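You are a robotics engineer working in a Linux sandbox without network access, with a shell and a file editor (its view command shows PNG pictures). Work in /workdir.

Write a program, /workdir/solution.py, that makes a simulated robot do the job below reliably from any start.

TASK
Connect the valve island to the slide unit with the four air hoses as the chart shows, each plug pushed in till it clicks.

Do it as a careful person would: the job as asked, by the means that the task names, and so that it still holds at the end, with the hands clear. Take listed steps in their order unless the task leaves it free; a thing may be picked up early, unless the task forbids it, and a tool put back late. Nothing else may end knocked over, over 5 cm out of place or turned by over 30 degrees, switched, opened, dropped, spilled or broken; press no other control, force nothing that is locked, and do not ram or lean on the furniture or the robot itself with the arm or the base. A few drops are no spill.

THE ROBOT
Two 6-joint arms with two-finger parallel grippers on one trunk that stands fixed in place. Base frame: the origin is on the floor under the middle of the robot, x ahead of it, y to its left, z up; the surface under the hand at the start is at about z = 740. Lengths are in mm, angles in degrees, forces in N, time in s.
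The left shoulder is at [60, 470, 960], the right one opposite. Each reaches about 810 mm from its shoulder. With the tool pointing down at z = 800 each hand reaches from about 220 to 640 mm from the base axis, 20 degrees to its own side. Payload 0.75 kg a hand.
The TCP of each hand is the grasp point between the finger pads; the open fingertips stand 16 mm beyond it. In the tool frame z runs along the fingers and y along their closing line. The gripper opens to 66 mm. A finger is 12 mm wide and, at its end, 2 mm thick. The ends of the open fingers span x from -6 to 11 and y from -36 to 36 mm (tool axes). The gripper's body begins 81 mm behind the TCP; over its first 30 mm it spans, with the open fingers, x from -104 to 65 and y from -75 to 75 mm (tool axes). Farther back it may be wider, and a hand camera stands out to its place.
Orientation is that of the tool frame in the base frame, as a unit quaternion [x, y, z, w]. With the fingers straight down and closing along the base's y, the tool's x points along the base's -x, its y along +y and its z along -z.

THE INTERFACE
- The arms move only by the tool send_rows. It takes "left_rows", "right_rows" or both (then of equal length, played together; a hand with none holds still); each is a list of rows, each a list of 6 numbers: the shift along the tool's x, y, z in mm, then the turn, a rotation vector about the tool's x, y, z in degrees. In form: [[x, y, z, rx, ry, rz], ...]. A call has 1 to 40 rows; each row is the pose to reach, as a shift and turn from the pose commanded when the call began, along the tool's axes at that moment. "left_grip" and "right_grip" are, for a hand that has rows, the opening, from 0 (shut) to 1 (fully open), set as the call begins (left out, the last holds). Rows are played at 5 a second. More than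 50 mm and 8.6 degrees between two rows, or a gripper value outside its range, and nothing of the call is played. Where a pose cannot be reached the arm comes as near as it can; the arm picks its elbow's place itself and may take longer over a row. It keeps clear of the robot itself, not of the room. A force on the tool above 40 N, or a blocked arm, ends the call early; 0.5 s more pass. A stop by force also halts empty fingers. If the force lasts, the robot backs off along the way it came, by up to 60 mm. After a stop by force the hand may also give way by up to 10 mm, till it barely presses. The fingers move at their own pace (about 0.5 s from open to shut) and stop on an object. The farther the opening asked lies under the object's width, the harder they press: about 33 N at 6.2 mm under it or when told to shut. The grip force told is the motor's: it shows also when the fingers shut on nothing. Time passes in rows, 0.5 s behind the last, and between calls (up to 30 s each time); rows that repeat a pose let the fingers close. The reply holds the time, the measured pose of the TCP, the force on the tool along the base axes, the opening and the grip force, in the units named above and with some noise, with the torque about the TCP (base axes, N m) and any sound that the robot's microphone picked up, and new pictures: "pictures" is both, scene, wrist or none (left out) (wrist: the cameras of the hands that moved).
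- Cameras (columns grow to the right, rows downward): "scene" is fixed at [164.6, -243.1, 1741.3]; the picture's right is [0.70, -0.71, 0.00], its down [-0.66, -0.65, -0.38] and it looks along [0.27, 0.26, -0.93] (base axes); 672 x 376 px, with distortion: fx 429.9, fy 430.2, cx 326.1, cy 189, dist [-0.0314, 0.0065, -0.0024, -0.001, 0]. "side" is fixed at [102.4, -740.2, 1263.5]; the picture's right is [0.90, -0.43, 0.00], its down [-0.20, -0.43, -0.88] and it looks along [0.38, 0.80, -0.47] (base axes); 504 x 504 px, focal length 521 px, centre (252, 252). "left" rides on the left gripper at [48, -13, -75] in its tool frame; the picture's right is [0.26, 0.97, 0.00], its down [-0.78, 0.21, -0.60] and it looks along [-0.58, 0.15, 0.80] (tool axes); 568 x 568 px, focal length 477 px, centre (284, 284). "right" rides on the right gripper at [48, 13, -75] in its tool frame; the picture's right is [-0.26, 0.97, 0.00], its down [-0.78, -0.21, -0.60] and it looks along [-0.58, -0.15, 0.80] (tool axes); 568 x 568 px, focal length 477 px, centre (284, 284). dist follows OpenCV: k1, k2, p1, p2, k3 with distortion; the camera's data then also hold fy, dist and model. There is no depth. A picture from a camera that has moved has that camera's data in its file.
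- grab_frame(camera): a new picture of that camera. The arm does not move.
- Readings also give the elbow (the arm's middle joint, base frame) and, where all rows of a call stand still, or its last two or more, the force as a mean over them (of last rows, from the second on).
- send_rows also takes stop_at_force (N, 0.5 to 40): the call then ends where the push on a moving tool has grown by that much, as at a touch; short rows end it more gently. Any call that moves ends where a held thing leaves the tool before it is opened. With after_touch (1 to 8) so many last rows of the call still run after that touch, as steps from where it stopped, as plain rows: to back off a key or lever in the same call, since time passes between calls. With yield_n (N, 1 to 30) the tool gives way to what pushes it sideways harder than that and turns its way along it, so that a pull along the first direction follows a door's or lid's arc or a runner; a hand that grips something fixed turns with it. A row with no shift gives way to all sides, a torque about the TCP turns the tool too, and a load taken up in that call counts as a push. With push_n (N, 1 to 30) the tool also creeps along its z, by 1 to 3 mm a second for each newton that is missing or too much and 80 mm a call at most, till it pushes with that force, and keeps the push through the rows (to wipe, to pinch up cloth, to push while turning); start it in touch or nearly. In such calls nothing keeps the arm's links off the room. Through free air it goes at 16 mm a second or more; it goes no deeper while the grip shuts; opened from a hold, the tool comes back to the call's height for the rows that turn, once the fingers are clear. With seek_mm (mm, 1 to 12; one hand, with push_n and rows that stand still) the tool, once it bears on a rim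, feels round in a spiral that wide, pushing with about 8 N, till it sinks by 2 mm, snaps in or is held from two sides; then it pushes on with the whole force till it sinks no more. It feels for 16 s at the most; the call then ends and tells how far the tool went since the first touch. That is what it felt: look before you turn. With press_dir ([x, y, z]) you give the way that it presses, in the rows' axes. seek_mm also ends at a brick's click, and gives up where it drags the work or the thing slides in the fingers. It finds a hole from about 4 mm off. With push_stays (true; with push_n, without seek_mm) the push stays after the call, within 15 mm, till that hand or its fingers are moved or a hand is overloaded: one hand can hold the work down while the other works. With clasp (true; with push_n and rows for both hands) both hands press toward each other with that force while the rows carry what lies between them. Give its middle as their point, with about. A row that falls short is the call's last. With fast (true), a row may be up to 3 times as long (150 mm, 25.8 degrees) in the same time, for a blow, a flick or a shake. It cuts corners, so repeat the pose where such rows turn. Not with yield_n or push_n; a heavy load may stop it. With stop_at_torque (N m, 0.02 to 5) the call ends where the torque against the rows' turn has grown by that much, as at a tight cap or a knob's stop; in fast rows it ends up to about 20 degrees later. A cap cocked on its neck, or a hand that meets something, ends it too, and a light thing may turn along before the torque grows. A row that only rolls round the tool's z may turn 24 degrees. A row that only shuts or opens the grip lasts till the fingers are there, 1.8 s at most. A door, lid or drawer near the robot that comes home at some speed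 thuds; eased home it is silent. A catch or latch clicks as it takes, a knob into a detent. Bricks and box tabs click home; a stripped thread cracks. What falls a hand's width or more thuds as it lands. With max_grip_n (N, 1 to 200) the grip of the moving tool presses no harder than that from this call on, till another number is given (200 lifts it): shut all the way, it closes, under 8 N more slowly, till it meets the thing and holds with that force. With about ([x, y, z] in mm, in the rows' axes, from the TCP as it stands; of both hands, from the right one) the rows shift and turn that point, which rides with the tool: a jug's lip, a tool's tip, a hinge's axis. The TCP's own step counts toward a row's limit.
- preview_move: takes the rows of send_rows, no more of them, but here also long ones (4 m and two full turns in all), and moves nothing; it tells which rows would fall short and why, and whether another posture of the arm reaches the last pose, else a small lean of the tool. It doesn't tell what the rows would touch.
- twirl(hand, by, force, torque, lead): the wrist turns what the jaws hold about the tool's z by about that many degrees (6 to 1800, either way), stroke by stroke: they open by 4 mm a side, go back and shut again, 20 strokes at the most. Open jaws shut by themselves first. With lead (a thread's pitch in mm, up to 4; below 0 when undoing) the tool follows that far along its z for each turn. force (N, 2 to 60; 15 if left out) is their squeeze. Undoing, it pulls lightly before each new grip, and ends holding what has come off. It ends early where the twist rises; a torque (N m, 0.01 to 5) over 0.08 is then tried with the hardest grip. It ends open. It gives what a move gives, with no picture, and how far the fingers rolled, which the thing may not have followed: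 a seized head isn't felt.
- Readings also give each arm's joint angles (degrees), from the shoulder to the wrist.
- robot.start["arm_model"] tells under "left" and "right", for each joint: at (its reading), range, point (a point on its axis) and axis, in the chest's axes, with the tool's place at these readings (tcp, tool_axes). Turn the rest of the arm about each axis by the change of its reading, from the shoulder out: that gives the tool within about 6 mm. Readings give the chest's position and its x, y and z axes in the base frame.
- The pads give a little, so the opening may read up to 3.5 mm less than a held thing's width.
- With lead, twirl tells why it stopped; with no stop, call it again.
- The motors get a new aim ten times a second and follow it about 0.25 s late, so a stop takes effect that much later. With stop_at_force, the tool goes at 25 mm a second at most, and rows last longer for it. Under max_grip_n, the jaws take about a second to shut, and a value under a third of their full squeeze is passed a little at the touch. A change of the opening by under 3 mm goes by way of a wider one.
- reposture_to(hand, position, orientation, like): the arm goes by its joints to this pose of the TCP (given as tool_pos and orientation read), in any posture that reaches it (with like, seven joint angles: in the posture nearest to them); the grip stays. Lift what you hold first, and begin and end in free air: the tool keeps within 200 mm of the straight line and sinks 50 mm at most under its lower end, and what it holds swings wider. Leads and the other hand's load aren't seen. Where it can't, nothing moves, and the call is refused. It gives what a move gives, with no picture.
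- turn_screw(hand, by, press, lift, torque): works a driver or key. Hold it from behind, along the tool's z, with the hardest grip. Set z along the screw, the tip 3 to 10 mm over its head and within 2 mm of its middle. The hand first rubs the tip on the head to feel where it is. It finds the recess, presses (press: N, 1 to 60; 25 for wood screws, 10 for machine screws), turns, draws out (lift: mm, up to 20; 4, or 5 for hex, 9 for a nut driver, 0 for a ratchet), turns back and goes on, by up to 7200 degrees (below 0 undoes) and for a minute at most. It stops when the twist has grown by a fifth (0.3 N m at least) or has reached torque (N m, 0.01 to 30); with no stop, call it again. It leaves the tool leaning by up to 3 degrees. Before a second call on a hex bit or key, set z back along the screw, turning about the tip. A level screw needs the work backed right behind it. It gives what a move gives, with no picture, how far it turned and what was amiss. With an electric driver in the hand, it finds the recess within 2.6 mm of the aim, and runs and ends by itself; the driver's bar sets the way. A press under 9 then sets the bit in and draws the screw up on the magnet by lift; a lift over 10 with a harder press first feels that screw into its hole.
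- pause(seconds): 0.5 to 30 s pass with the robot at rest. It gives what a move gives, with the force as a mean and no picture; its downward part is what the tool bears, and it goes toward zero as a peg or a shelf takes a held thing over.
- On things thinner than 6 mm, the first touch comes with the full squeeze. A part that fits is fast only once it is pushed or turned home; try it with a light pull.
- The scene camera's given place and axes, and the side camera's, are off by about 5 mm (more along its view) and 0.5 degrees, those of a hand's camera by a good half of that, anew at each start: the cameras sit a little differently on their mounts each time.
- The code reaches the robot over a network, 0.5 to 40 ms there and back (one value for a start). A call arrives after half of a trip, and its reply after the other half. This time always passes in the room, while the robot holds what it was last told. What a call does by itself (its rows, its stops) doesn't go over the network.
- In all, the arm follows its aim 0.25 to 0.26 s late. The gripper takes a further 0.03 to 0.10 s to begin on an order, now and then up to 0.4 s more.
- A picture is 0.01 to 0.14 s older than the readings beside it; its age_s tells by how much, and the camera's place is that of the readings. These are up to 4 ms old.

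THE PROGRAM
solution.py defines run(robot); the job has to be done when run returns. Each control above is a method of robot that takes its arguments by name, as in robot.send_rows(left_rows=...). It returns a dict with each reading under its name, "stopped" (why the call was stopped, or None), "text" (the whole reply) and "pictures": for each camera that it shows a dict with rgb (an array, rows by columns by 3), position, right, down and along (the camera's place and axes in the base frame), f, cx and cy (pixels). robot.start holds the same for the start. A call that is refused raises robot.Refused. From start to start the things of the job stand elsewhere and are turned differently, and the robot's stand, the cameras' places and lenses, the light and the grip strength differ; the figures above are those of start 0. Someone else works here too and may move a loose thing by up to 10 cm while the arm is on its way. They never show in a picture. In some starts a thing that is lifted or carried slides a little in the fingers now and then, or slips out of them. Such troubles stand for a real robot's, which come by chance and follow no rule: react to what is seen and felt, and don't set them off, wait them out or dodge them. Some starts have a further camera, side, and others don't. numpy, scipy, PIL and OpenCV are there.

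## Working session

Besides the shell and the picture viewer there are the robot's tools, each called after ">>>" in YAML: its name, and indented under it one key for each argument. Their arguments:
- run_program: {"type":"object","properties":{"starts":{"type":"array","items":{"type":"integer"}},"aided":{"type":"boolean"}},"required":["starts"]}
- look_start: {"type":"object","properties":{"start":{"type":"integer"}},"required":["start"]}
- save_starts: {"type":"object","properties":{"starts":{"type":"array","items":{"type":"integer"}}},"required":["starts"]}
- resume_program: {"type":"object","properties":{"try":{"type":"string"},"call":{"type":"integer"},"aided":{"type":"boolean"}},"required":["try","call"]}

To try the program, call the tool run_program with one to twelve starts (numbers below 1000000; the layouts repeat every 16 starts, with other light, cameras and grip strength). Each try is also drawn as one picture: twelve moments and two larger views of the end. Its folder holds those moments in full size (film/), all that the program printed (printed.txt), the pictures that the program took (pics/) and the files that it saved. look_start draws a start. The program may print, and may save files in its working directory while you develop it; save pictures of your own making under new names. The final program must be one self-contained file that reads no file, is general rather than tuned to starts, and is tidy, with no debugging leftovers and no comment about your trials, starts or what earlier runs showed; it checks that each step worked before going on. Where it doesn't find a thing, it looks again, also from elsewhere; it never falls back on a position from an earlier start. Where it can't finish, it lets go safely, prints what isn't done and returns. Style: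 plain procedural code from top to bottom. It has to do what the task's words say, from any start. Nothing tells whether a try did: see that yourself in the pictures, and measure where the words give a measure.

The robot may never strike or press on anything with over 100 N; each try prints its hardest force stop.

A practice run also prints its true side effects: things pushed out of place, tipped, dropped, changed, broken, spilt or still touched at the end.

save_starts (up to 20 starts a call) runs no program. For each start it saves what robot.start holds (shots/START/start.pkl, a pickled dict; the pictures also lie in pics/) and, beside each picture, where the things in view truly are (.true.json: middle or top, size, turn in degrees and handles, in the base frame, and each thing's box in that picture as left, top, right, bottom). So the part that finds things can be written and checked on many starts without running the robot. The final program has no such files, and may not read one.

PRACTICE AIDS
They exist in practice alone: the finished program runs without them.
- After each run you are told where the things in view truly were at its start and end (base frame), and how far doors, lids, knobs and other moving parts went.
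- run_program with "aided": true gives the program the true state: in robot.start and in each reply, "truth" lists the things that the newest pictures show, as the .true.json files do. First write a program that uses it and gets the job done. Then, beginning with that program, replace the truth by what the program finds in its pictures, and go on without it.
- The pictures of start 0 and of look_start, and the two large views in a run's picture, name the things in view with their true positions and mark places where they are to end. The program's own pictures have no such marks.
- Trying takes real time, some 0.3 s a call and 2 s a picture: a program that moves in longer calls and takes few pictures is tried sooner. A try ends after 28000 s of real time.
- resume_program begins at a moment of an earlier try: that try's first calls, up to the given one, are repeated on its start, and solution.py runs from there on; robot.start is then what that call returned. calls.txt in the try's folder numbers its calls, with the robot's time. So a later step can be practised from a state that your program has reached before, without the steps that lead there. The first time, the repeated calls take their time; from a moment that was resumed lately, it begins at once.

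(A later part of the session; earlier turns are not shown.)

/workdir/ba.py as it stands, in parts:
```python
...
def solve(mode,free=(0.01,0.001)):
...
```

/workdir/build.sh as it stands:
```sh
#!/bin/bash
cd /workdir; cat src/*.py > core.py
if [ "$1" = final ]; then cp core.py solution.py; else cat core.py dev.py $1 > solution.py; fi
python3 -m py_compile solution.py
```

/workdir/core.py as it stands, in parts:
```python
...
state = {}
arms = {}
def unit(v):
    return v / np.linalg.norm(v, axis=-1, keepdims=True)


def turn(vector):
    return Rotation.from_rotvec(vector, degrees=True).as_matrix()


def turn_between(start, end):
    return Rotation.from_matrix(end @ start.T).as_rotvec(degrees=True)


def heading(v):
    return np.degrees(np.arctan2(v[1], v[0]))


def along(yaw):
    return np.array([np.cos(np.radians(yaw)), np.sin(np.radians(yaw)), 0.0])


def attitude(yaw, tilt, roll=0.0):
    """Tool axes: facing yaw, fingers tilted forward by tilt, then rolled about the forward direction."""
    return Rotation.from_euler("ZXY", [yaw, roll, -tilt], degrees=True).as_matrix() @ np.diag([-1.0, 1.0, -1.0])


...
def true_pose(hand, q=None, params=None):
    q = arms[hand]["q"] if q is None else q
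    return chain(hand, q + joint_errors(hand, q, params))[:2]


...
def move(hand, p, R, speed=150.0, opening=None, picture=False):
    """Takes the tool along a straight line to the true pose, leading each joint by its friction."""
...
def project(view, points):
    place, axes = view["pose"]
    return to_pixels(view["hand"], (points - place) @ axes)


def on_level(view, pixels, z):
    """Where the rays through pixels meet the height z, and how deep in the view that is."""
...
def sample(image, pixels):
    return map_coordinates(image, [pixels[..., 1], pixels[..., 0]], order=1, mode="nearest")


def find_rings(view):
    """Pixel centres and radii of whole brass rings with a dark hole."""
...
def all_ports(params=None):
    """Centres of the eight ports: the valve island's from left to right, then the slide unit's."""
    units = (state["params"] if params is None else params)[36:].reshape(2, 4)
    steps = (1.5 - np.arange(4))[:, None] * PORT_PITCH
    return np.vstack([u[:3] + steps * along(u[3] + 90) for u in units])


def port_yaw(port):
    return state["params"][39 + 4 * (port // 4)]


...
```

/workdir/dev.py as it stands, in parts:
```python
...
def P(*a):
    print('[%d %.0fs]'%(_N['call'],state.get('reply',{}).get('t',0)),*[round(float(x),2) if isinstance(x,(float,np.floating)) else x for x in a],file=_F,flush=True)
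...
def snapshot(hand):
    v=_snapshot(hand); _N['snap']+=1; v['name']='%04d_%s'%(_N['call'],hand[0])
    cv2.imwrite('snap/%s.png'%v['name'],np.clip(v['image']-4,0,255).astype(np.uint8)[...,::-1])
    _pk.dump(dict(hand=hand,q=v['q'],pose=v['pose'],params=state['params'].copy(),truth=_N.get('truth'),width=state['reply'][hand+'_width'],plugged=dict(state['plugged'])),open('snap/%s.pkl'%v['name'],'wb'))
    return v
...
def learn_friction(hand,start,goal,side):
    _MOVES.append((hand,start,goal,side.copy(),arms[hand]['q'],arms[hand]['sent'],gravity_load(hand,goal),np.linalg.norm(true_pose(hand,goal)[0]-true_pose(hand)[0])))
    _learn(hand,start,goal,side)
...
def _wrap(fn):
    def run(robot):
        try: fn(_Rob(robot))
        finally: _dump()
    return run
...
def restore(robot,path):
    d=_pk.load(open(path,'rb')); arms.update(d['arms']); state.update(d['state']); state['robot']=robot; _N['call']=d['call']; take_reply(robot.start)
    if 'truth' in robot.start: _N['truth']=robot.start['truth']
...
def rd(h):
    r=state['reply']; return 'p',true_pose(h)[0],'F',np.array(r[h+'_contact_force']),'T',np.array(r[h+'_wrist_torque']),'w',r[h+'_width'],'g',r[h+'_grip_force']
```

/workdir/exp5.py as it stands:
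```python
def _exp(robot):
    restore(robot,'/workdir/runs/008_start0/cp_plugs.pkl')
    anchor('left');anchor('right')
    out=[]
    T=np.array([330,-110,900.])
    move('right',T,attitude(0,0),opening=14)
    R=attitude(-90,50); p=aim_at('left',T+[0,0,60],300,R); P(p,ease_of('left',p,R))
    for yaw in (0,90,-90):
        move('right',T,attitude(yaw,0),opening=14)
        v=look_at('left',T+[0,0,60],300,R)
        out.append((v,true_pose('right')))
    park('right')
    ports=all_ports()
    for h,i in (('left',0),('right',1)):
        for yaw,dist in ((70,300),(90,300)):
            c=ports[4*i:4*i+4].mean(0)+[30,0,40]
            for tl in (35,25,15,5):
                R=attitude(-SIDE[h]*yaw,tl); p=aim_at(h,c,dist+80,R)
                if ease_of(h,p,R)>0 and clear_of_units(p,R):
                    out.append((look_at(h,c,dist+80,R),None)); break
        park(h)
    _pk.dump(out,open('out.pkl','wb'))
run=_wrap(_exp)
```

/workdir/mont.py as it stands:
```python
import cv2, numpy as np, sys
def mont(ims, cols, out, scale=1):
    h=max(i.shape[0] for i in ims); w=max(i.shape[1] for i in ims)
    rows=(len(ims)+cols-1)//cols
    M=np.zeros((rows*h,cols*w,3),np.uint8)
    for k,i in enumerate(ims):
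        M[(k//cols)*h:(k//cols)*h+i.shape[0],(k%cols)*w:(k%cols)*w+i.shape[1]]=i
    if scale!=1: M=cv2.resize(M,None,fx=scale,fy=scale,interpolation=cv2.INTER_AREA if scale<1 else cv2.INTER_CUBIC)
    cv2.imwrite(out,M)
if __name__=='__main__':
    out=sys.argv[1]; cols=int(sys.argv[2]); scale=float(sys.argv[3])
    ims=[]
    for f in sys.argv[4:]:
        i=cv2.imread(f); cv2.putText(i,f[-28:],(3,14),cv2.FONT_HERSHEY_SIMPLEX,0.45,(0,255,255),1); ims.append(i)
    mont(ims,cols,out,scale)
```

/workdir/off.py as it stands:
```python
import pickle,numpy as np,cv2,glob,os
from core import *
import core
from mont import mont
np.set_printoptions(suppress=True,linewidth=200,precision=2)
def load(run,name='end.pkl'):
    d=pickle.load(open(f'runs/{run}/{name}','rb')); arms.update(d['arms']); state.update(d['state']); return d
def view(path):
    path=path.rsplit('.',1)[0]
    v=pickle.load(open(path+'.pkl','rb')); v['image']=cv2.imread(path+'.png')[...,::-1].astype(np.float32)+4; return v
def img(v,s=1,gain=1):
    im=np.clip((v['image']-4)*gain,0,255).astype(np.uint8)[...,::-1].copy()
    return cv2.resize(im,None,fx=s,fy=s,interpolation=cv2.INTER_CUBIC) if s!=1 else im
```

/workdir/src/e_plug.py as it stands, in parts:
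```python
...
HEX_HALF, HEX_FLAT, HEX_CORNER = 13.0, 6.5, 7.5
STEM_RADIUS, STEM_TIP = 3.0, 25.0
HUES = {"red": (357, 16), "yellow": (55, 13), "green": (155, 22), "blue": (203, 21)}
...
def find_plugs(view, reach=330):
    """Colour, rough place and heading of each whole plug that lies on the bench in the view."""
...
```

View /workdir/v/a.png

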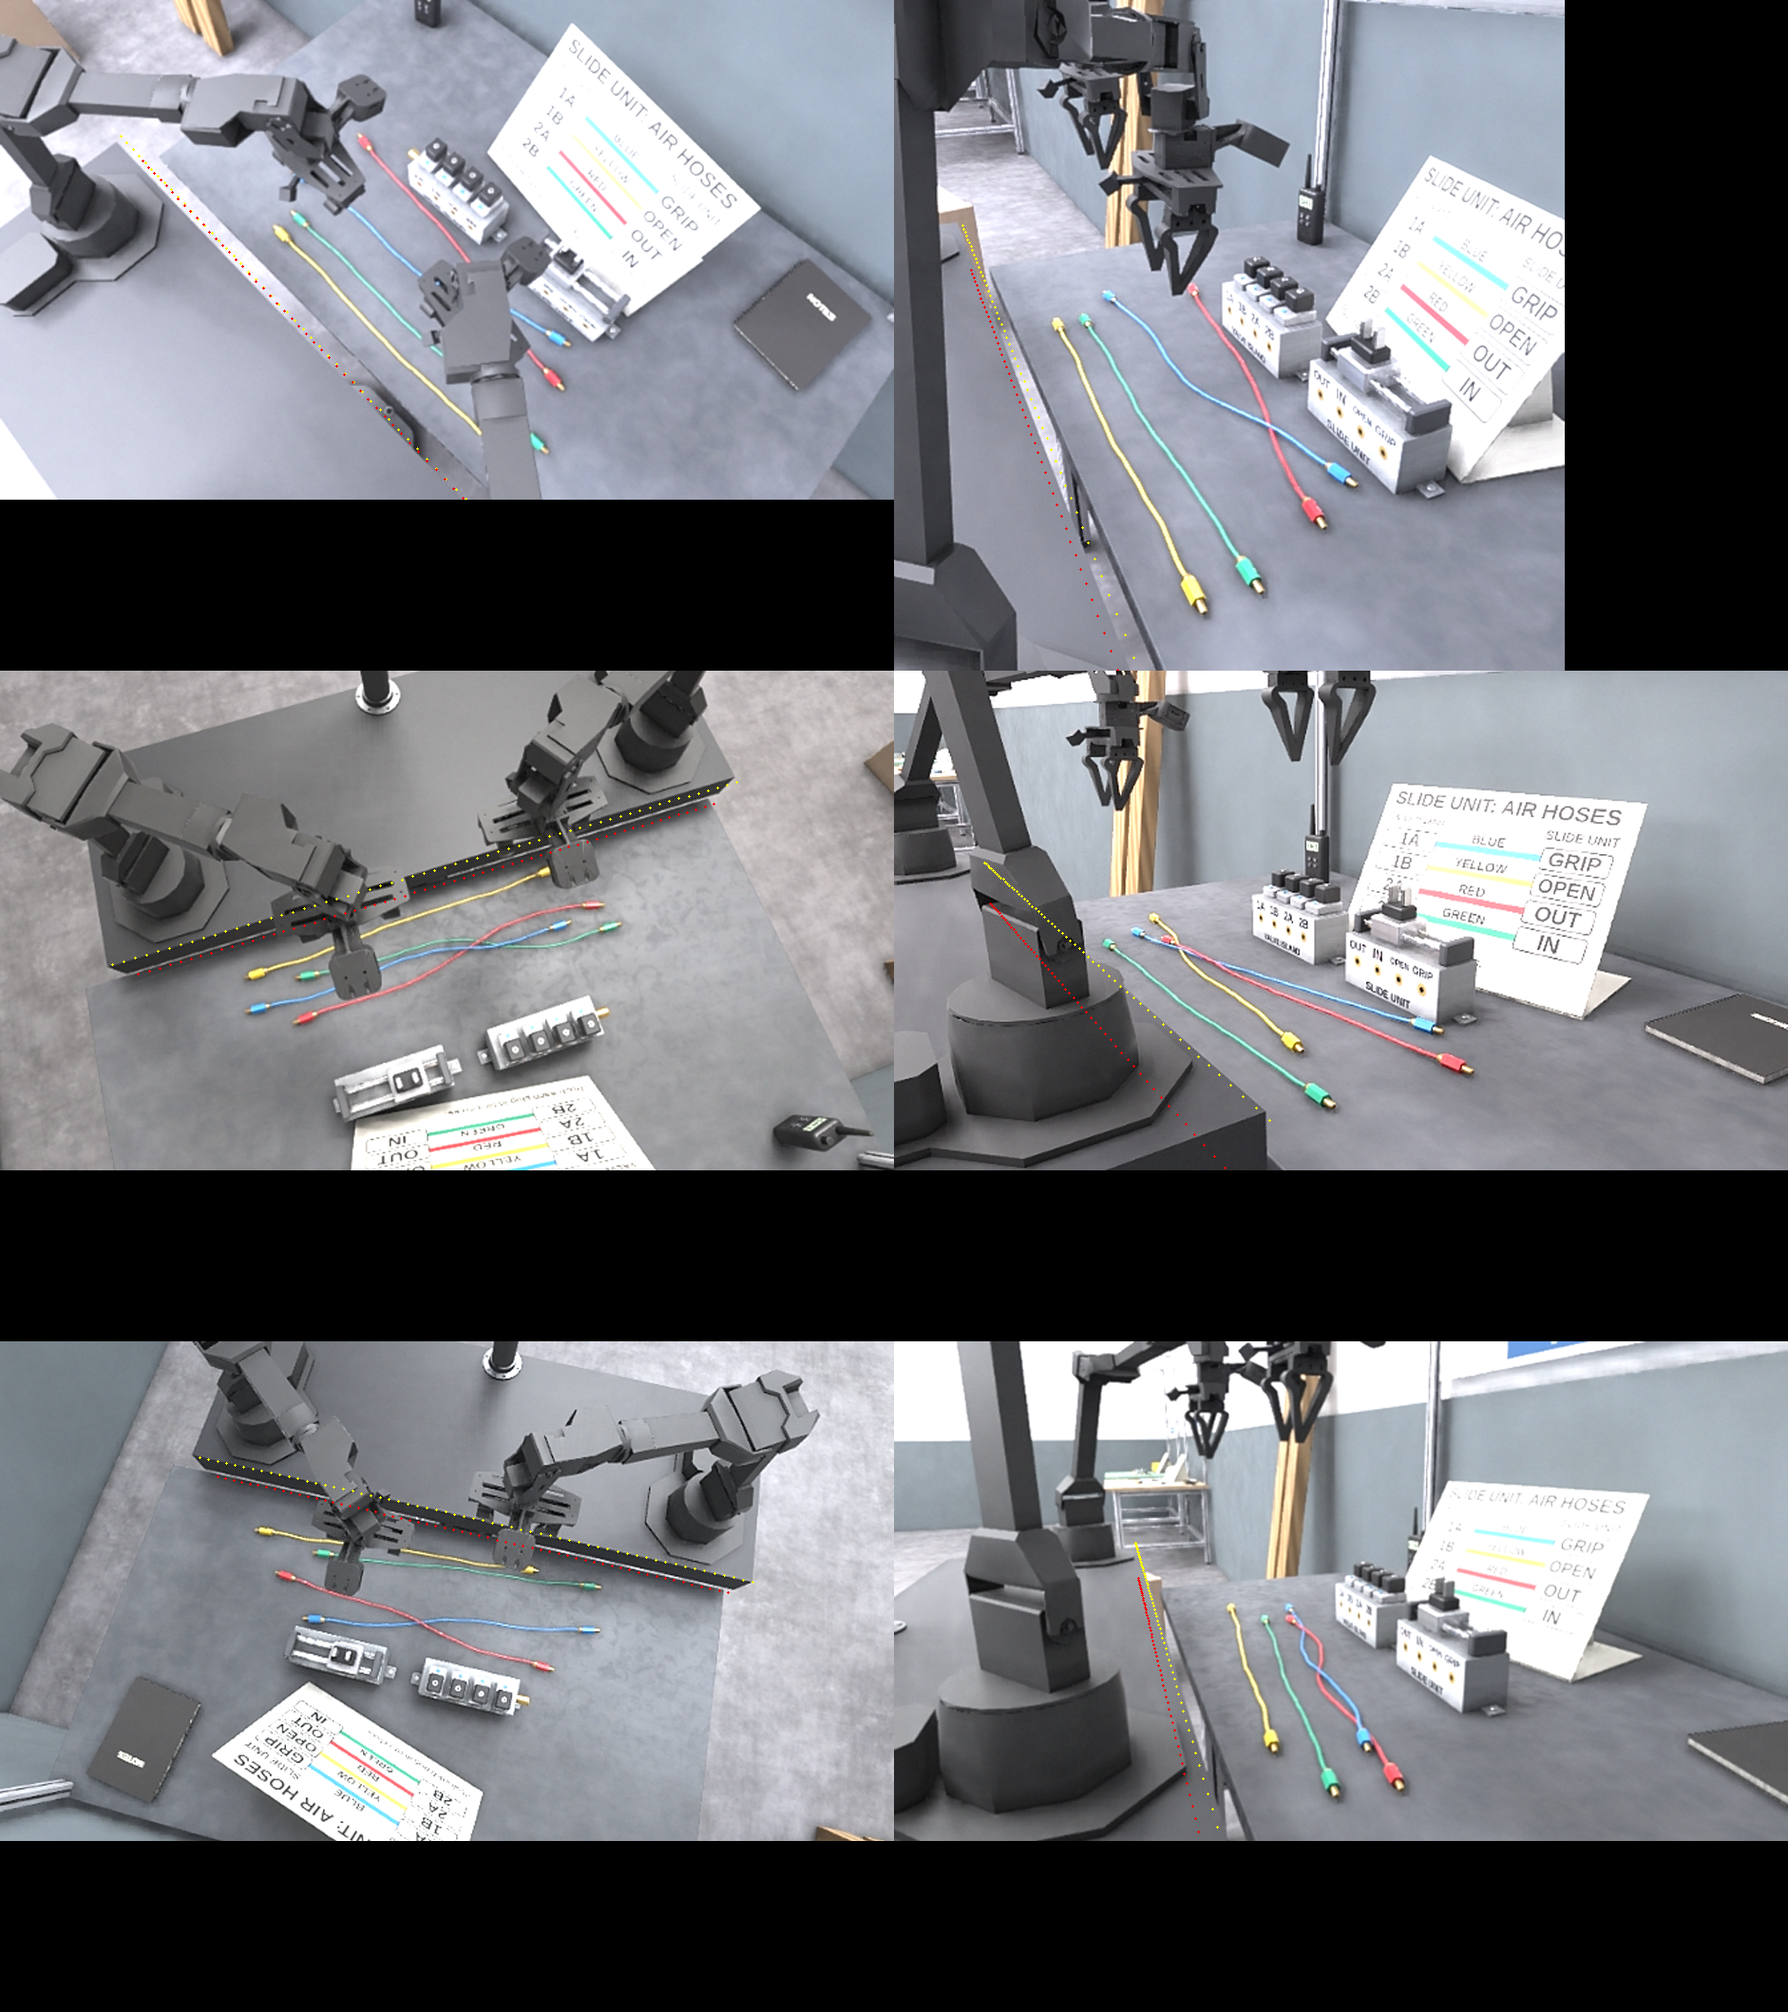

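```bash
cd /workdir && cat >> src/e_plug.py <<'E'


def plug_frame(yaw):
    return turn([0.0, 0.0, yaw])


def outline(eye):
    """Points on the hexagon's outline as seen from eye, and the way their edges run, all in the plug's frame."""
    angles = np.radians(60 * np.arange(7))
    rim = HEX_CORNER * np.c_[np.zeros(7), np.cos(angles), np.sin(angles)]
    facing = unit(rim[:-1] + rim[1:]) @ eye > HEX_FLAT
    end, edges = np.array([HEX_HALF, 0.0, 0.0]), []
    for i in range(6):
        if facing[i] != facing[i - 1]:
            edges.append((rim[i] - end, rim[i] + end, 12))
        edges += [(rim[i] + way * end, rim[i + 1] + way * end, 4) for way in (1, -1) if facing[i] != (way * eye[0] > HEX_HALF)]
    points = np.vstack([a + (np.arange(n)[:, None] + 0.8) / (n + 0.6) * (b - a) for a, b, n in edges])
    runs = np.vstack([np.tile(unit(b - a), (n, 1)) for a, b, n in edges])
    sight = points[:, None] + unit(eye - points)[:, None] * np.arange(1, 30)[:, None]
    radius = np.where(sight[..., 0] > 0, 3.8, np.interp(sight[..., 0], [-23, -18], [3.8, 6.3]))
    hidden = (np.abs(sight[..., 0]) > HEX_HALF) & (np.linalg.norm(sight[..., 1:], axis=2) < radius)
    return points[~hidden.any(1)], runs[~hidden.any(1)]


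def tint(image, colour):
    """How much of the colour each pixel has, apart from its grey."""
    hue = np.radians(HUES[colour][0] + (20 if colour == "yellow" else 0))
    return image @ np.cos(hue - np.radians([0, 120, 240])).astype(np.float32)


def edge_offsets(tinted, pixels, normals, reach):
    """How far along each normal the colour ends, and how much of it there is to end."""
    steps = np.arange(-reach - 3, reach + 3.01, 0.5)
    profile = sample(tinted, pixels[:, None] + steps[:, None] * normals[:, None])
    inside, outside = profile[:, :-12], profile[:, 12:]
    drop = (profile[:, 4:-8] - profile[:, 8:-4]) * (outside < 0.6 * inside)
    best, each = drop.argmax(1), np.arange(len(pixels))
    window = profile[each[:, None], best[:, None] + np.arange(13)]
    high, low = window[:, :3].mean(1), window[:, -3:].mean(1)
    filled = ((window - low[:, None]) / np.maximum(high - low, 1e-3)[:, None]).clip(0, 1).mean(1)
    return steps[best + 6] + 6.5 * (filled - 0.5), (high - low) * (drop[each, best] > 0)


def fit_plug(view, colour, place, axes, spread, reaches=(10, 6, 4, 2.5, 2, 2)):
    """Fits the plug's pose to its outline, from a guess that is uncertain by spread (shifts and turns in its frame).

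    Returns the pose and the share of the outline that was found where it should be.
    """
    tinted, eye = tint(cv2.GaussianBlur(view["image"], (0, 0), 0.7), colour), view["pose"][0]
    change = np.zeros(6)

    def pixels_at(points, change):
        return project(view, place + (change[:3] + points @ turn(change[3:]).T) @ axes.T)

    for reach in reaches:
        points, runs = outline(turn(change[3:]).T @ ((eye - place) @ axes - change[:3]))
        pixels = pixels_at(points, change)
        normals = unit(pixels_at(points + runs, change) - pixels)[:, ::-1] * [1, -1]
        normals *= np.sign(((pixels - pixels.mean(0)) * normals).sum(1))[:, None]
        offsets, strength = edge_offsets(tinted, pixels, normals, reach)
        usable = (strength > max(0.25 * np.percentile(strength, 75), 6)) & (np.abs(pixels - 283.5) < 281).all(1)
        J = np.array([((pixels_at(points, change + 0.01 * e) - pixels) * normals).sum(1) / 0.01 for e in np.eye(6)]).T
        step = np.zeros(6)
        for scale in (reach, reach / 2, reach / 3, reach / 3):
            weight = usable / (1 + ((offsets - J @ step) / scale) ** 2) ** 2 / max(1.0, reach / 2) ** 2
            step = np.linalg.solve(J.T @ (weight[:, None] * J) + np.diag(np.array(spread) ** -2.0),
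                                   J.T @ (weight * offsets) - change / np.square(spread))
        change += step
    found = usable & (np.abs(offsets - J @ step) < 1.2)
    view["debug"] = (pixels, normals, offsets, usable, found)
    return place + axes @ change[:3], axes @ turn(change[3:]), found.mean()
E
./build.sh exp5.py; cat >> off.py <<'E'
def draw_plug(v,place,axes,s=4,half=90,gain=1.2,text=''):
    c=project(v,place).astype(int); x0,y0=np.clip(c-half,0,568-2*half)
    im=cv2.resize(img(v,1,gain)[y0:y0+2*half,x0:x0+2*half],None,fx=s,fy=s,interpolation=cv2.INTER_CUBIC)
    f=lambda p:tuple(np.round((p-[x0,y0]+0.5)*s).astype(int))
    if 'debug' in v:
        for p,n,o,u,g in zip(*v['debug']):
            cv2.circle(im,f(p),1,(255,255,255),-1)
            if u: cv2.circle(im,f(p+o*n),2,(255,0,255) if g else (0,0,255),1)
    t=np.linspace(0,6.3,30)
    for x,r in ((STEM_TIP,2.4),(STEM_TIP-1,3)):
        for p in project(v,place+np.c_[np.full(30,x),r*np.cos(t),r*np.sin(t)]@axes.T): cv2.circle(im,f(p),1,(255,255,0),-1)
    cv2.putText(im,text,(3,16),0,0.55,(0,255,255),1)
    return im
def eul(R): return Rotation.from_matrix(R).as_euler('ZYX',degrees=True)
E
cat > t12.py <<'E'
from off import *
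load('009_start0')
ims=[];place=None
for n in ('0039_r','0040_r','0041_r','0050_r','0052_r'):
    v=view(f'runs/009_start0/snap/{n}')
    c=[p for p in find_plugs(v) if p['colour']=='green']
    if place is None: place,axes=c[0]['place'],plug_frame(c[0]['yaw'])
    p,A,q=fit_plug(v,'green',place,axes,[5,5,0.3,2,1,10]); print(n,'fixed',p,eul(A),q)
    place,axes=p,plug_frame(heading(A[:,0]))
    p,A,q=fit_plug(v,'green',p,A,[5,5,10,10,10,10]); print(n,'free ',p,eul(A),q)
    ims.append(draw_plug(v,p,A,text=n))
tp,tR=true_pose('right',v['q']); hp,hA=tR.T@(p-tp),tR.T@A
for n in ('0054_r','0055_r','0056_r','0057_r'):
    v=view(f'runs/009_start0/snap/{n}'); tp,tR=true_pose('right',v['q'])
    p,A,q=fit_plug(v,'green',tp+tR@hp,tR@hA,[5,5,10,10,10,10]); print(n,tR.T@(p-tp),'tip',tR.T@(p+25*A[:,0]-tp),turn_between(hA,tR.T@A),q)
    ims.append(draw_plug(v,p,A,text=n))
mont(ims,3,'v/a.png',0.85)
E
python3 t12.py
```

```text
0039_r fixed [ 322.74 -316.31  746.68] [-90.32   0.05   0.15] 1.0
0039_r free  [ 322.6  -316.99  745.33] [-90.54   1.67   0.09] 1.0
0040_r fixed [ 322.94 -316.36  746.64] [-90.38   0.03   0.22] 0.9736842105263158
0040_r free  [ 322.85 -316.96  745.96] [-90.55   1.39   0.14] 1.0
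0041_r fixed [ 323.   -316.18  746.58] [-90.44  -0.04   0.41] 0.9473684210526315
0041_r free  [ 322.92 -316.86  746.09] [-90.56   0.84  -0.09] 1.0
0050_r fixed [ 323.02 -316.26  746.44] [-90.19   0.32   0.94] 1.0
0050_r free  [ 322.97 -316.74  746.08] [-90.28   0.24   0.46] 1.0
0052_r fixed [ 322.67 -316.27  746.37] [-90.62  -0.     0.56] 0.6756756756756757
0052_r free  [ 322.5  -317.39  745.62] [-90.88   0.13   0.15] 0.7027027027027027
0054_r [ 2.73  0.1  12.8 ] tip [-20.77   0.49  21.32] [-0.02 -0.17  0.01] 0.7297297297297297
0055_r [ 3.06  0.25 12.51] tip [-20.33   0.34  21.34] [0.75 0.59 0.44] 0.7105263157894737
0056_r [ 2.69  0.13 13.04] tip [-20.87   0.01  21.42] [-0.05 -0.51  1.24] 0.7894736842105263
0057_r [ 2.96  0.23 12.74] tip [-20.48   0.33  21.44] [1.2  0.26 0.27] 0.7105263157894737
```

View /workdir/v/a.png

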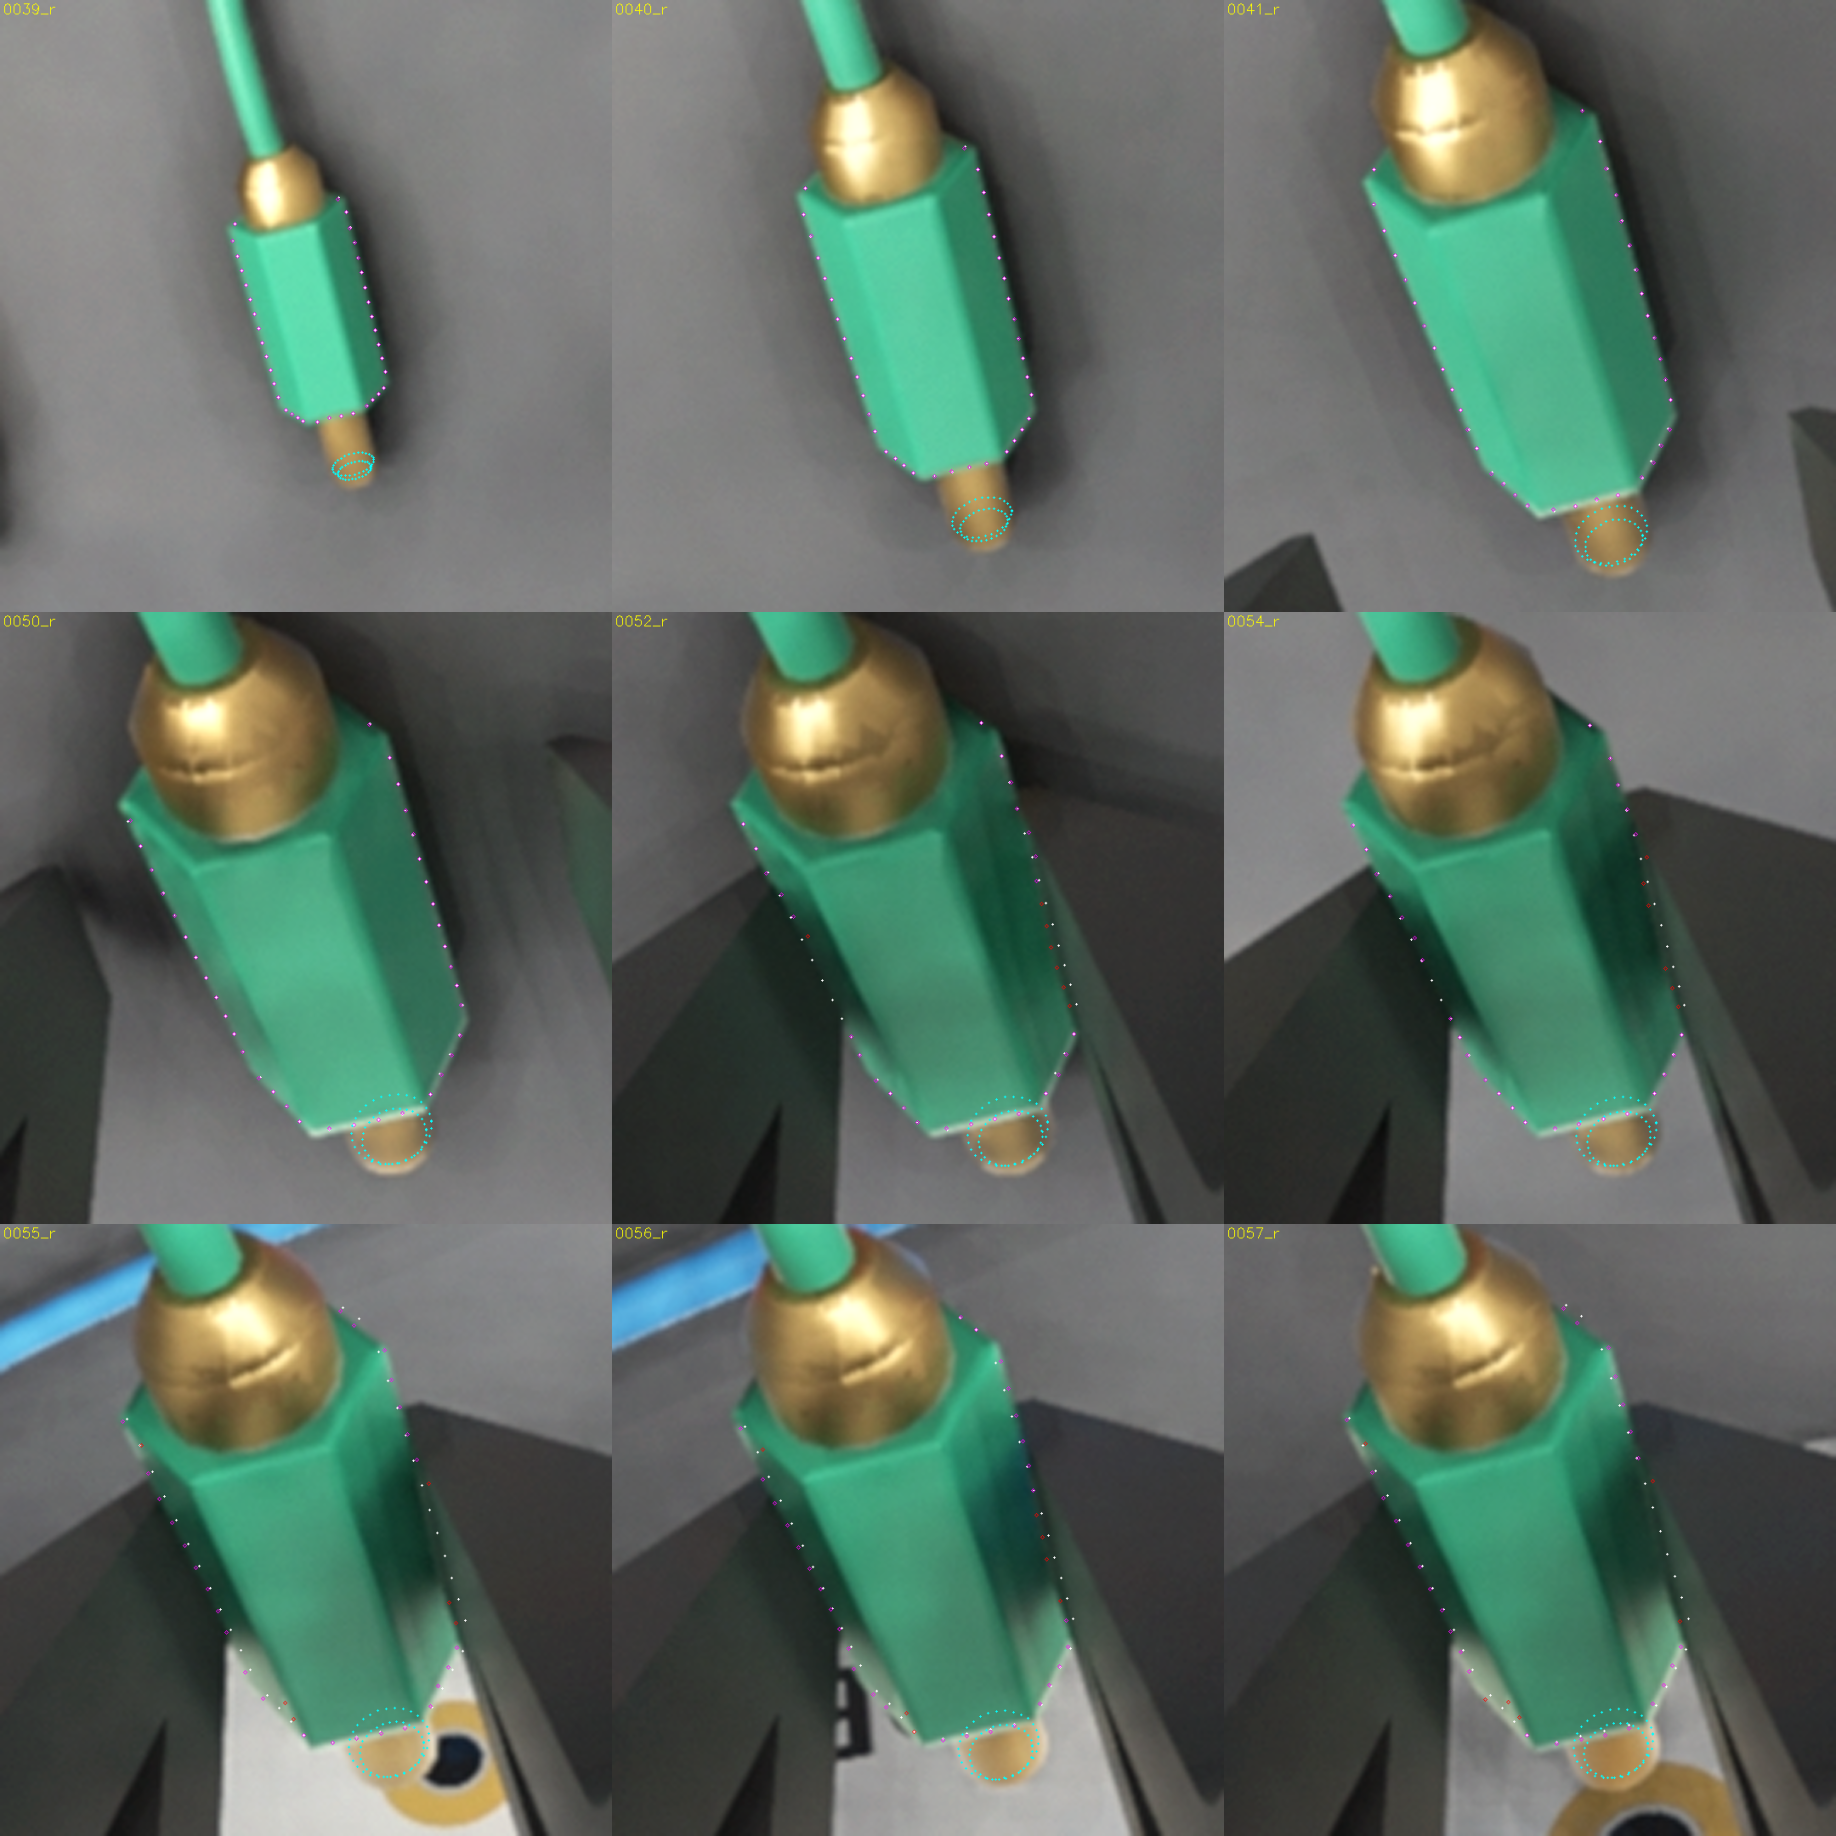

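```bash
cd /workdir && sed -i 's/STEM_RADIUS, STEM_TIP = 3.0, 25.0/STEM_RADIUS, STEM_TIP = 3.0, 27.0/' src/e_plug.py && python3 - <<'E'
s=open('dev.py').read()
s=s.replace("np.linalg.norm(true_pose(hand,goal)[0]-true_pose(hand)[0])))","np.linalg.norm(true_pose(hand,goal)[0]-true_pose(hand)[0]),np.r_[state['reply'][hand+'_contact_force'],state['reply'][hand+'_wrist_torque']]))")
open('dev.py','w').write(s)
E
cat > exp6.py <<'E'
def _exp(robot):
    restore(robot,'/workdir/runs/009_start0/cp_front.pkl')
    h='right'; tilt=20
    a=along(port_yaw(5)); R=attitude(port_yaw(5),tilt)
    hA=R.T@plug_frame(port_yaw(5)); hp=np.array([2.7,0.1,12.3])
    def inhand():
        v=snapshot(h); tp,tR=true_pose(h)
        p,A,q=fit_plug(v,'green',tp+tR@hp,tR@hA,[3,1,1,3,3,2]); tip=tR.T@(p+STEM_TIP*A[:,0]-tp)
        P(v['name'],'tip',tip,turn_between(hA,tR.T@A),q); return v,tip
    move(h,all_ports()[5]-50*a-12*R[:,2],R,picture=True,speed=30)
    v,tip=inhand(); port=all_ports()[5]
    for c,r in find_rings(v):
        eye=v['pose'][0]; ray=on_level(v,c,port[2])[0]-eye; hit=eye+ray*((port-eye)@a)/(ray@a); P('ring',hit-port,r)
        if np.linalg.norm(hit-port)<5: port=hit
    trim=arms[h]['trim'].copy()
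    for dy,dz,yw,pt in ((0,0,0,0),(1,0,0,0),(2,0,0,0),(3,0,0,0),(-1,0,0,0),(-2,0,0,0),(-3,0,0,0),(0,1,0,0),(0,2,0,0),(0,3,0,0),(0,-1,0,0),(0,-2,0,0),(0,-3,0,0),(0,0,5,0),(0,0,0,5),(0,0,10,0),(0,0,0,10)):
        R=attitude(port_yaw(5)+yw,tilt+pt)
        base=port+[0,dy,dz]-R@tip
        move(h,base-12*a,R,speed=30)
        o=[]
        for s in (-5,-2,1,4,7):
            if s>0: tr=arms[h]['trim'].copy()
            move(h,base+s*a,R,speed=20,picture=s==7); tp,tR=true_pose(h); o.append(tp+tR@tip-port)
            if s>0: arms[h]['trim']=tr
        P((dy,dz,yw,pt),*o,*rd(h)[2:4]); inhand()
    move(h,base-12*a,R,speed=30)
run=_wrap(_exp)
E
./build.sh exp6.py
```

```text
(no output)
```

>>> resume_program:
  try: "009_start0"
  call: 57

```text
start 0: the program ran to its end; ended at 397 s after 104 calls; force stops 0; side effects: green hose b is still touched; picture: runs/012_start0/film.png
truly, at the start (base frame, mm): blue air hose middle [425.0, 57.0, 743.0]; blue plug middle [388.0, 349.0, 746.0], turned -172.0 degrees; blue plug middle [489.0, -231.0, 746.0], turned -153.0 degrees; yellow air hose middle [276.0, -18.0, 743.0]; yellow plug middle [282.0, 279.0, 746.0], turned 175.0 degrees; yellow plug middle [271.0, -316.0, 746.0], turned 175.0 degrees; red air hose middle [487.0, 20.0, 743.0]; red plug middle [532.0, 314.0, 746.0], turned 166.0 degrees; red plug middle [428.0, -271.0, 746.0], turned 171.0 degrees; green air hose middle [327.0, -20.0, 743.0]; green plug middle [326.0, 278.0, 746.0], turned 176.0 degrees; green plug middle [328.0, -317.0, 746.0], turned 177.0 degrees
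truly, at the end (base frame, mm): blue air hose middle [425.0, 57.0, 743.0]; blue plug middle [388.0, 349.0, 746.0], turned -172.0 degrees; blue plug middle [489.0, -231.0, 746.0], turned -153.0 degrees; yellow air hose middle [276.0, -18.0, 743.0]; yellow plug middle [282.0, 279.0, 746.0], turned 175.0 degrees; yellow plug middle [271.0, -316.0, 746.0], turned 175.0 degrees; red air hose middle [487.0, 20.0, 743.0]; red plug middle [532.0, 314.0, 746.0], turned 166.0 degrees; red plug middle [428.0, -271.0, 746.0], turned 171.0 degrees; green air hose middle [333.0, 9.0, 745.0]; green plug middle [325.0, 287.0, 746.0], turned 180.0 degrees; green plug middle [491.0, -163.0, 775.0], turned 106.0 degrees; hose chart middle [742.0, -109.0, 873.0], turned -101.0 degrees
```

```bash
cd /workdir && cat runs/012_start0/out.txt
```

```text
[58 204s] 0058_r tip [-22.42   0.15  21.83] [-0.68 -0.05  0.33] 0.76
[58 204s] ring [ 0.    0.21 -0.03] 28.94
[64 215s] (0, 0, 0, 0) [-5.42 -0.99 -0.4 ] [-2.34  0.44 -0.68] [ 0.09 -0.39 -0.13] [ 3.74 -0.3  -0.66] [ 5.09 -0.32 -1.15] F [-4.3 -3.   1.2]
[64 215s] 0064_r tip [-22.34   0.3   21.75] [-0.46 -0.03 -0.02] 0.65
[70 226s] (1, 0, 0, 0) [-5.35  0.97 -0.24] [-2.53  0.51  0.06] [ 0.64  1.62 -0.28] [ 2.8   1.66 -0.26] [ 2.66  3.63 -1.93] F [-7.5 -3.8  1.5]
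[70 226s] 0070_r tip [-22.31   0.16  21.87] [-0.81  0.08  0.31] 0.65
[76 237s] (2, 0, 0, 0) [-4.91  2.2  -0.52] [-1.91  2.65 -0.6 ] [ 0.72  1.9  -0.45] [ 2.65  2.1  -0.5 ] [ 2.66  3.99 -1.99] F [-7.9 -3.5  1.5]
[76 237s] 0076_r tip [-22.31   0.16  21.91] [-0.94  0.11  0.36] 0.65
[82 248s] (3, 0, 0, 0) [-4.81  2.81  0.5 ] [-2.39  3.18  0.21] [ 1.49  2.83 -0.39] [ 2.69  3.2  -1.18] [ 2.84  4.31 -2.31] F [-6.8 -2.7  1.1]
[82 248s] 0082_r tip [-22.3    0.08  21.79] [-0.72 -0.02  0.42] 0.65
[88 260s] (-1, 0, 0, 0) [-5.39 -0.94  0.15] [-1.29 -0.78 -0.05] [-0.06 -1.   -0.18] [ 2.72 -0.6  -0.25] [ 4.58 -0.31 -1.01] F [-3.1 -2.1 -0.3]
[88 260s] 0088_r tip [-22.3    0.37  21.7 ] [-0.62 -0.03 -0.06] 0.65
[94 271s] (-2, 0, 0, 0) [-4.69 -0.87 -0.29] [-2.41 -2.25 -0.18] [ 0.88 -2.09  0.25] [ 2.42 -0.84 -0.69] [ 2.5   0.05 -2.8 ] F [-7.6 -3.4  1.9]
[94 271s] 0094_r tip [-20.3    0.63  21.67] [-0.69  0.49  0.42] 0.43
[100 282s] (-3, 0, 0, 0) [-5.29 -2.61  0.03] [-1.93 -4.25  0.11] [ 1.67 -2.85  0.31] [ 2.32 -2.76 -0.87] [ 2.37 -1.73 -2.59] F [-5.4 -2.5  0.6]
[100 282s] 0100_r tip [-20.59   0.42  22.24] [-1.09  1.07  0.87] 0.43
[106 293s] (0, 1, 0, 0) [-5.41 -0.23  0.86] [-1.97 -0.06  0.98] [0.96 0.13 1.37] [3.85 0.03 0.91] [ 5.94 -0.11  1.42] F [-5.7 -3.6  2.7]
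[106 293s] 0106_r tip [-20.67   0.7   22.06] [-0.71  0.94  0.22] 0.43
[112 304s] (0, 2, 0, 0) [-5.85  0.6   1.68] [-2.44 -0.11  1.67] [1.14 0.32 1.31] [3.79 0.47 1.57] [ 5.99 -0.02  1.26] F [-5.5 -3.2  2. ]
[112 304s] 0112_r tip [-20.74   0.65  22.3 ] [-1.13  1.12  0.37] 0.46
[118 315s] (0, 3, 0, 0) [-6.07 -0.33  2.85] [-1.38 -0.67  3.26] [1.14 0.57 2.97] [3.21 0.4  2.37] [ 4.88 -0.16  1.48] F [-4.4 -3.1 -0.4]
[118 315s] 0118_r tip [-20.71   0.61  21.98] [-0.99  0.72  0.54] 0.49
[124 327s] (0, -1, 0, 0) [-4.66  0.56 -1.68] [-1.3   0.23 -0.49] [ 0.6  -0.21 -1.16] [ 2.38 -0.32 -1.7 ] [ 2.36  1.14 -3.04] F [-6.4 -3.8  1.4]
[124 327s] 0124_r tip [-20.85   0.5   22.31] [-1.59  0.96  0.81] 0.49
[130 338s] (0, -2, 0, 0) [-5.15 -0.02 -2.75] [-2.    0.75 -2.05] [ 0.54 -0.07 -1.82] [ 2.4   0.65 -3.32] [ 2.39  1.38 -3.99] F [-8.5 -2.7  0.7]
[130 338s] 0130_r tip [-20.68   0.56  21.97] [-2.15  0.4   0.78] 0.47
[136 349s] (0, -3, 0, 0) [-4.6  -0.31 -3.28] [-2.16  0.26 -3.1 ] [ 1.13 -0.34 -2.7 ] [ 2.52  3.55 -2.75] [ 2.33  3.31 -4.65] F [-6.6 -3.1  1.3]
[136 349s] 0136_r tip [-20.77   0.6   22.28] [-2.    0.87  0.66] 0.49
[142 360s] (0, 0, 5, 0) [-4.76 -0.34  0.11] [-1.82  0.31 -0.42] [ 1.24 -0.72  0.24] [ 3.63 -0.41  0.66] [5.46 0.12 1.37] F [-4.9 -3.7  2.6]
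[142 360s] 0142_r tip [-20.8    0.74  22.07] [-1.73  0.7   0.35] 0.42
[148 371s] (0, 0, 0, 5) [-6.13 -0.31  0.43] [-2.12 -0.2  -0.72] [ 1.13 -0.61 -0.34] [3.43 0.27 0.49] [ 5.71 -0.19  1.08] F [-6.1 -4.9  3.3]
[148 371s] 0148_r tip [-20.95   0.7   22.66] [-1.07  1.73  0.26] 0.39
[154 382s] (0, 0, 10, 0) [-4.68  0.44  0.34] [-1.42 -0.15  1.05] [ 0.54 -0.42  0.31] [ 3.22  0.84 -0.14] [ 3.45  1.12 -0.06] F [-6.6 -3.1  2.7]
[154 382s] 0154_r tip [-20.79   0.67  22.42] [-1.14  1.41  0.43] 0.41
[160 394s] (0, 0, 0, 10) [-5.89  0.17  0.27] [-1.61 -0.77 -0.72] [ 0.9   0.12 -0.34] [ 2.5   0.43 -0.1 ] [ 3.06  0.8  -0.09] F [-10.1  -6.2   8. ]
[160 394s] 0160_r tip [-20.81   0.63  22.26] [-1.11  1.21  0.44] 0.43
```

```bash
cd /workdir && sed -i 's/STEM_RADIUS, STEM_TIP = 3.0, 27.0/STEM_RADIUS, STEM_TIP = 3.0, 25.0/' src/e_plug.py && ./build.sh exp6.py && cat > t13.py <<'E'
from off import *
load('012_start0')
R=attitude(0,20); hA=R.T; hp=np.array([2.7,0.1,12.3]); ims=[]
for n in ('0058_r','0082_r','0088_r','0094_r','0106_r','0160_r'):
    v=view(f'runs/012_start0/snap/{n}'); tp,tR=true_pose('right',v['q'])
    p,A,q=fit_plug(v,'green',tp+tR@hp,tR@hA,[3,1,1,10,3,2]); print(n,v['width'],tR.T@(p-tp),'tip',tR.T@(p+25*A[:,0]-tp),turn_between(hA,tR.T@A),q)
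    ims.append(draw_plug(v,p,A,text=n,half=80))
mont(ims,3,'v/a.png',0.85)
E
python3 t13.py
```

```text
0058_r 13.5 [ 3.1   0.19 12.43] tip [-20.4    0.19  20.97] [-1.44 -0.03  0.54] 0.7567567567567568
0082_r 13.5 [ 3.22  0.16 12.36] tip [-20.29   0.12  20.86] [-1.98 -0.12  0.82] 0.6842105263157895
0088_r 13.5 [ 3.15  0.23 12.35] tip [-20.37   0.31  20.82] [-1.33 -0.21  0.29] 0.6486486486486487
0094_r 12.0 [ 4.94  0.37 13.08] tip [-18.47   0.41  21.86] [-22.46   0.57   8.21] 0.8157894736842105
0106_r 11.9 [ 5.21  0.36 12.62] tip [-18.3    0.51  21.12] [-20.96  -0.05   7.25] 0.6666666666666666
0160_r 12.0 [ 4.91 -0.24 12.15] tip [-18.45  -0.03  21.05] [-16.42   0.92   5.62] 0.631578947368421
```

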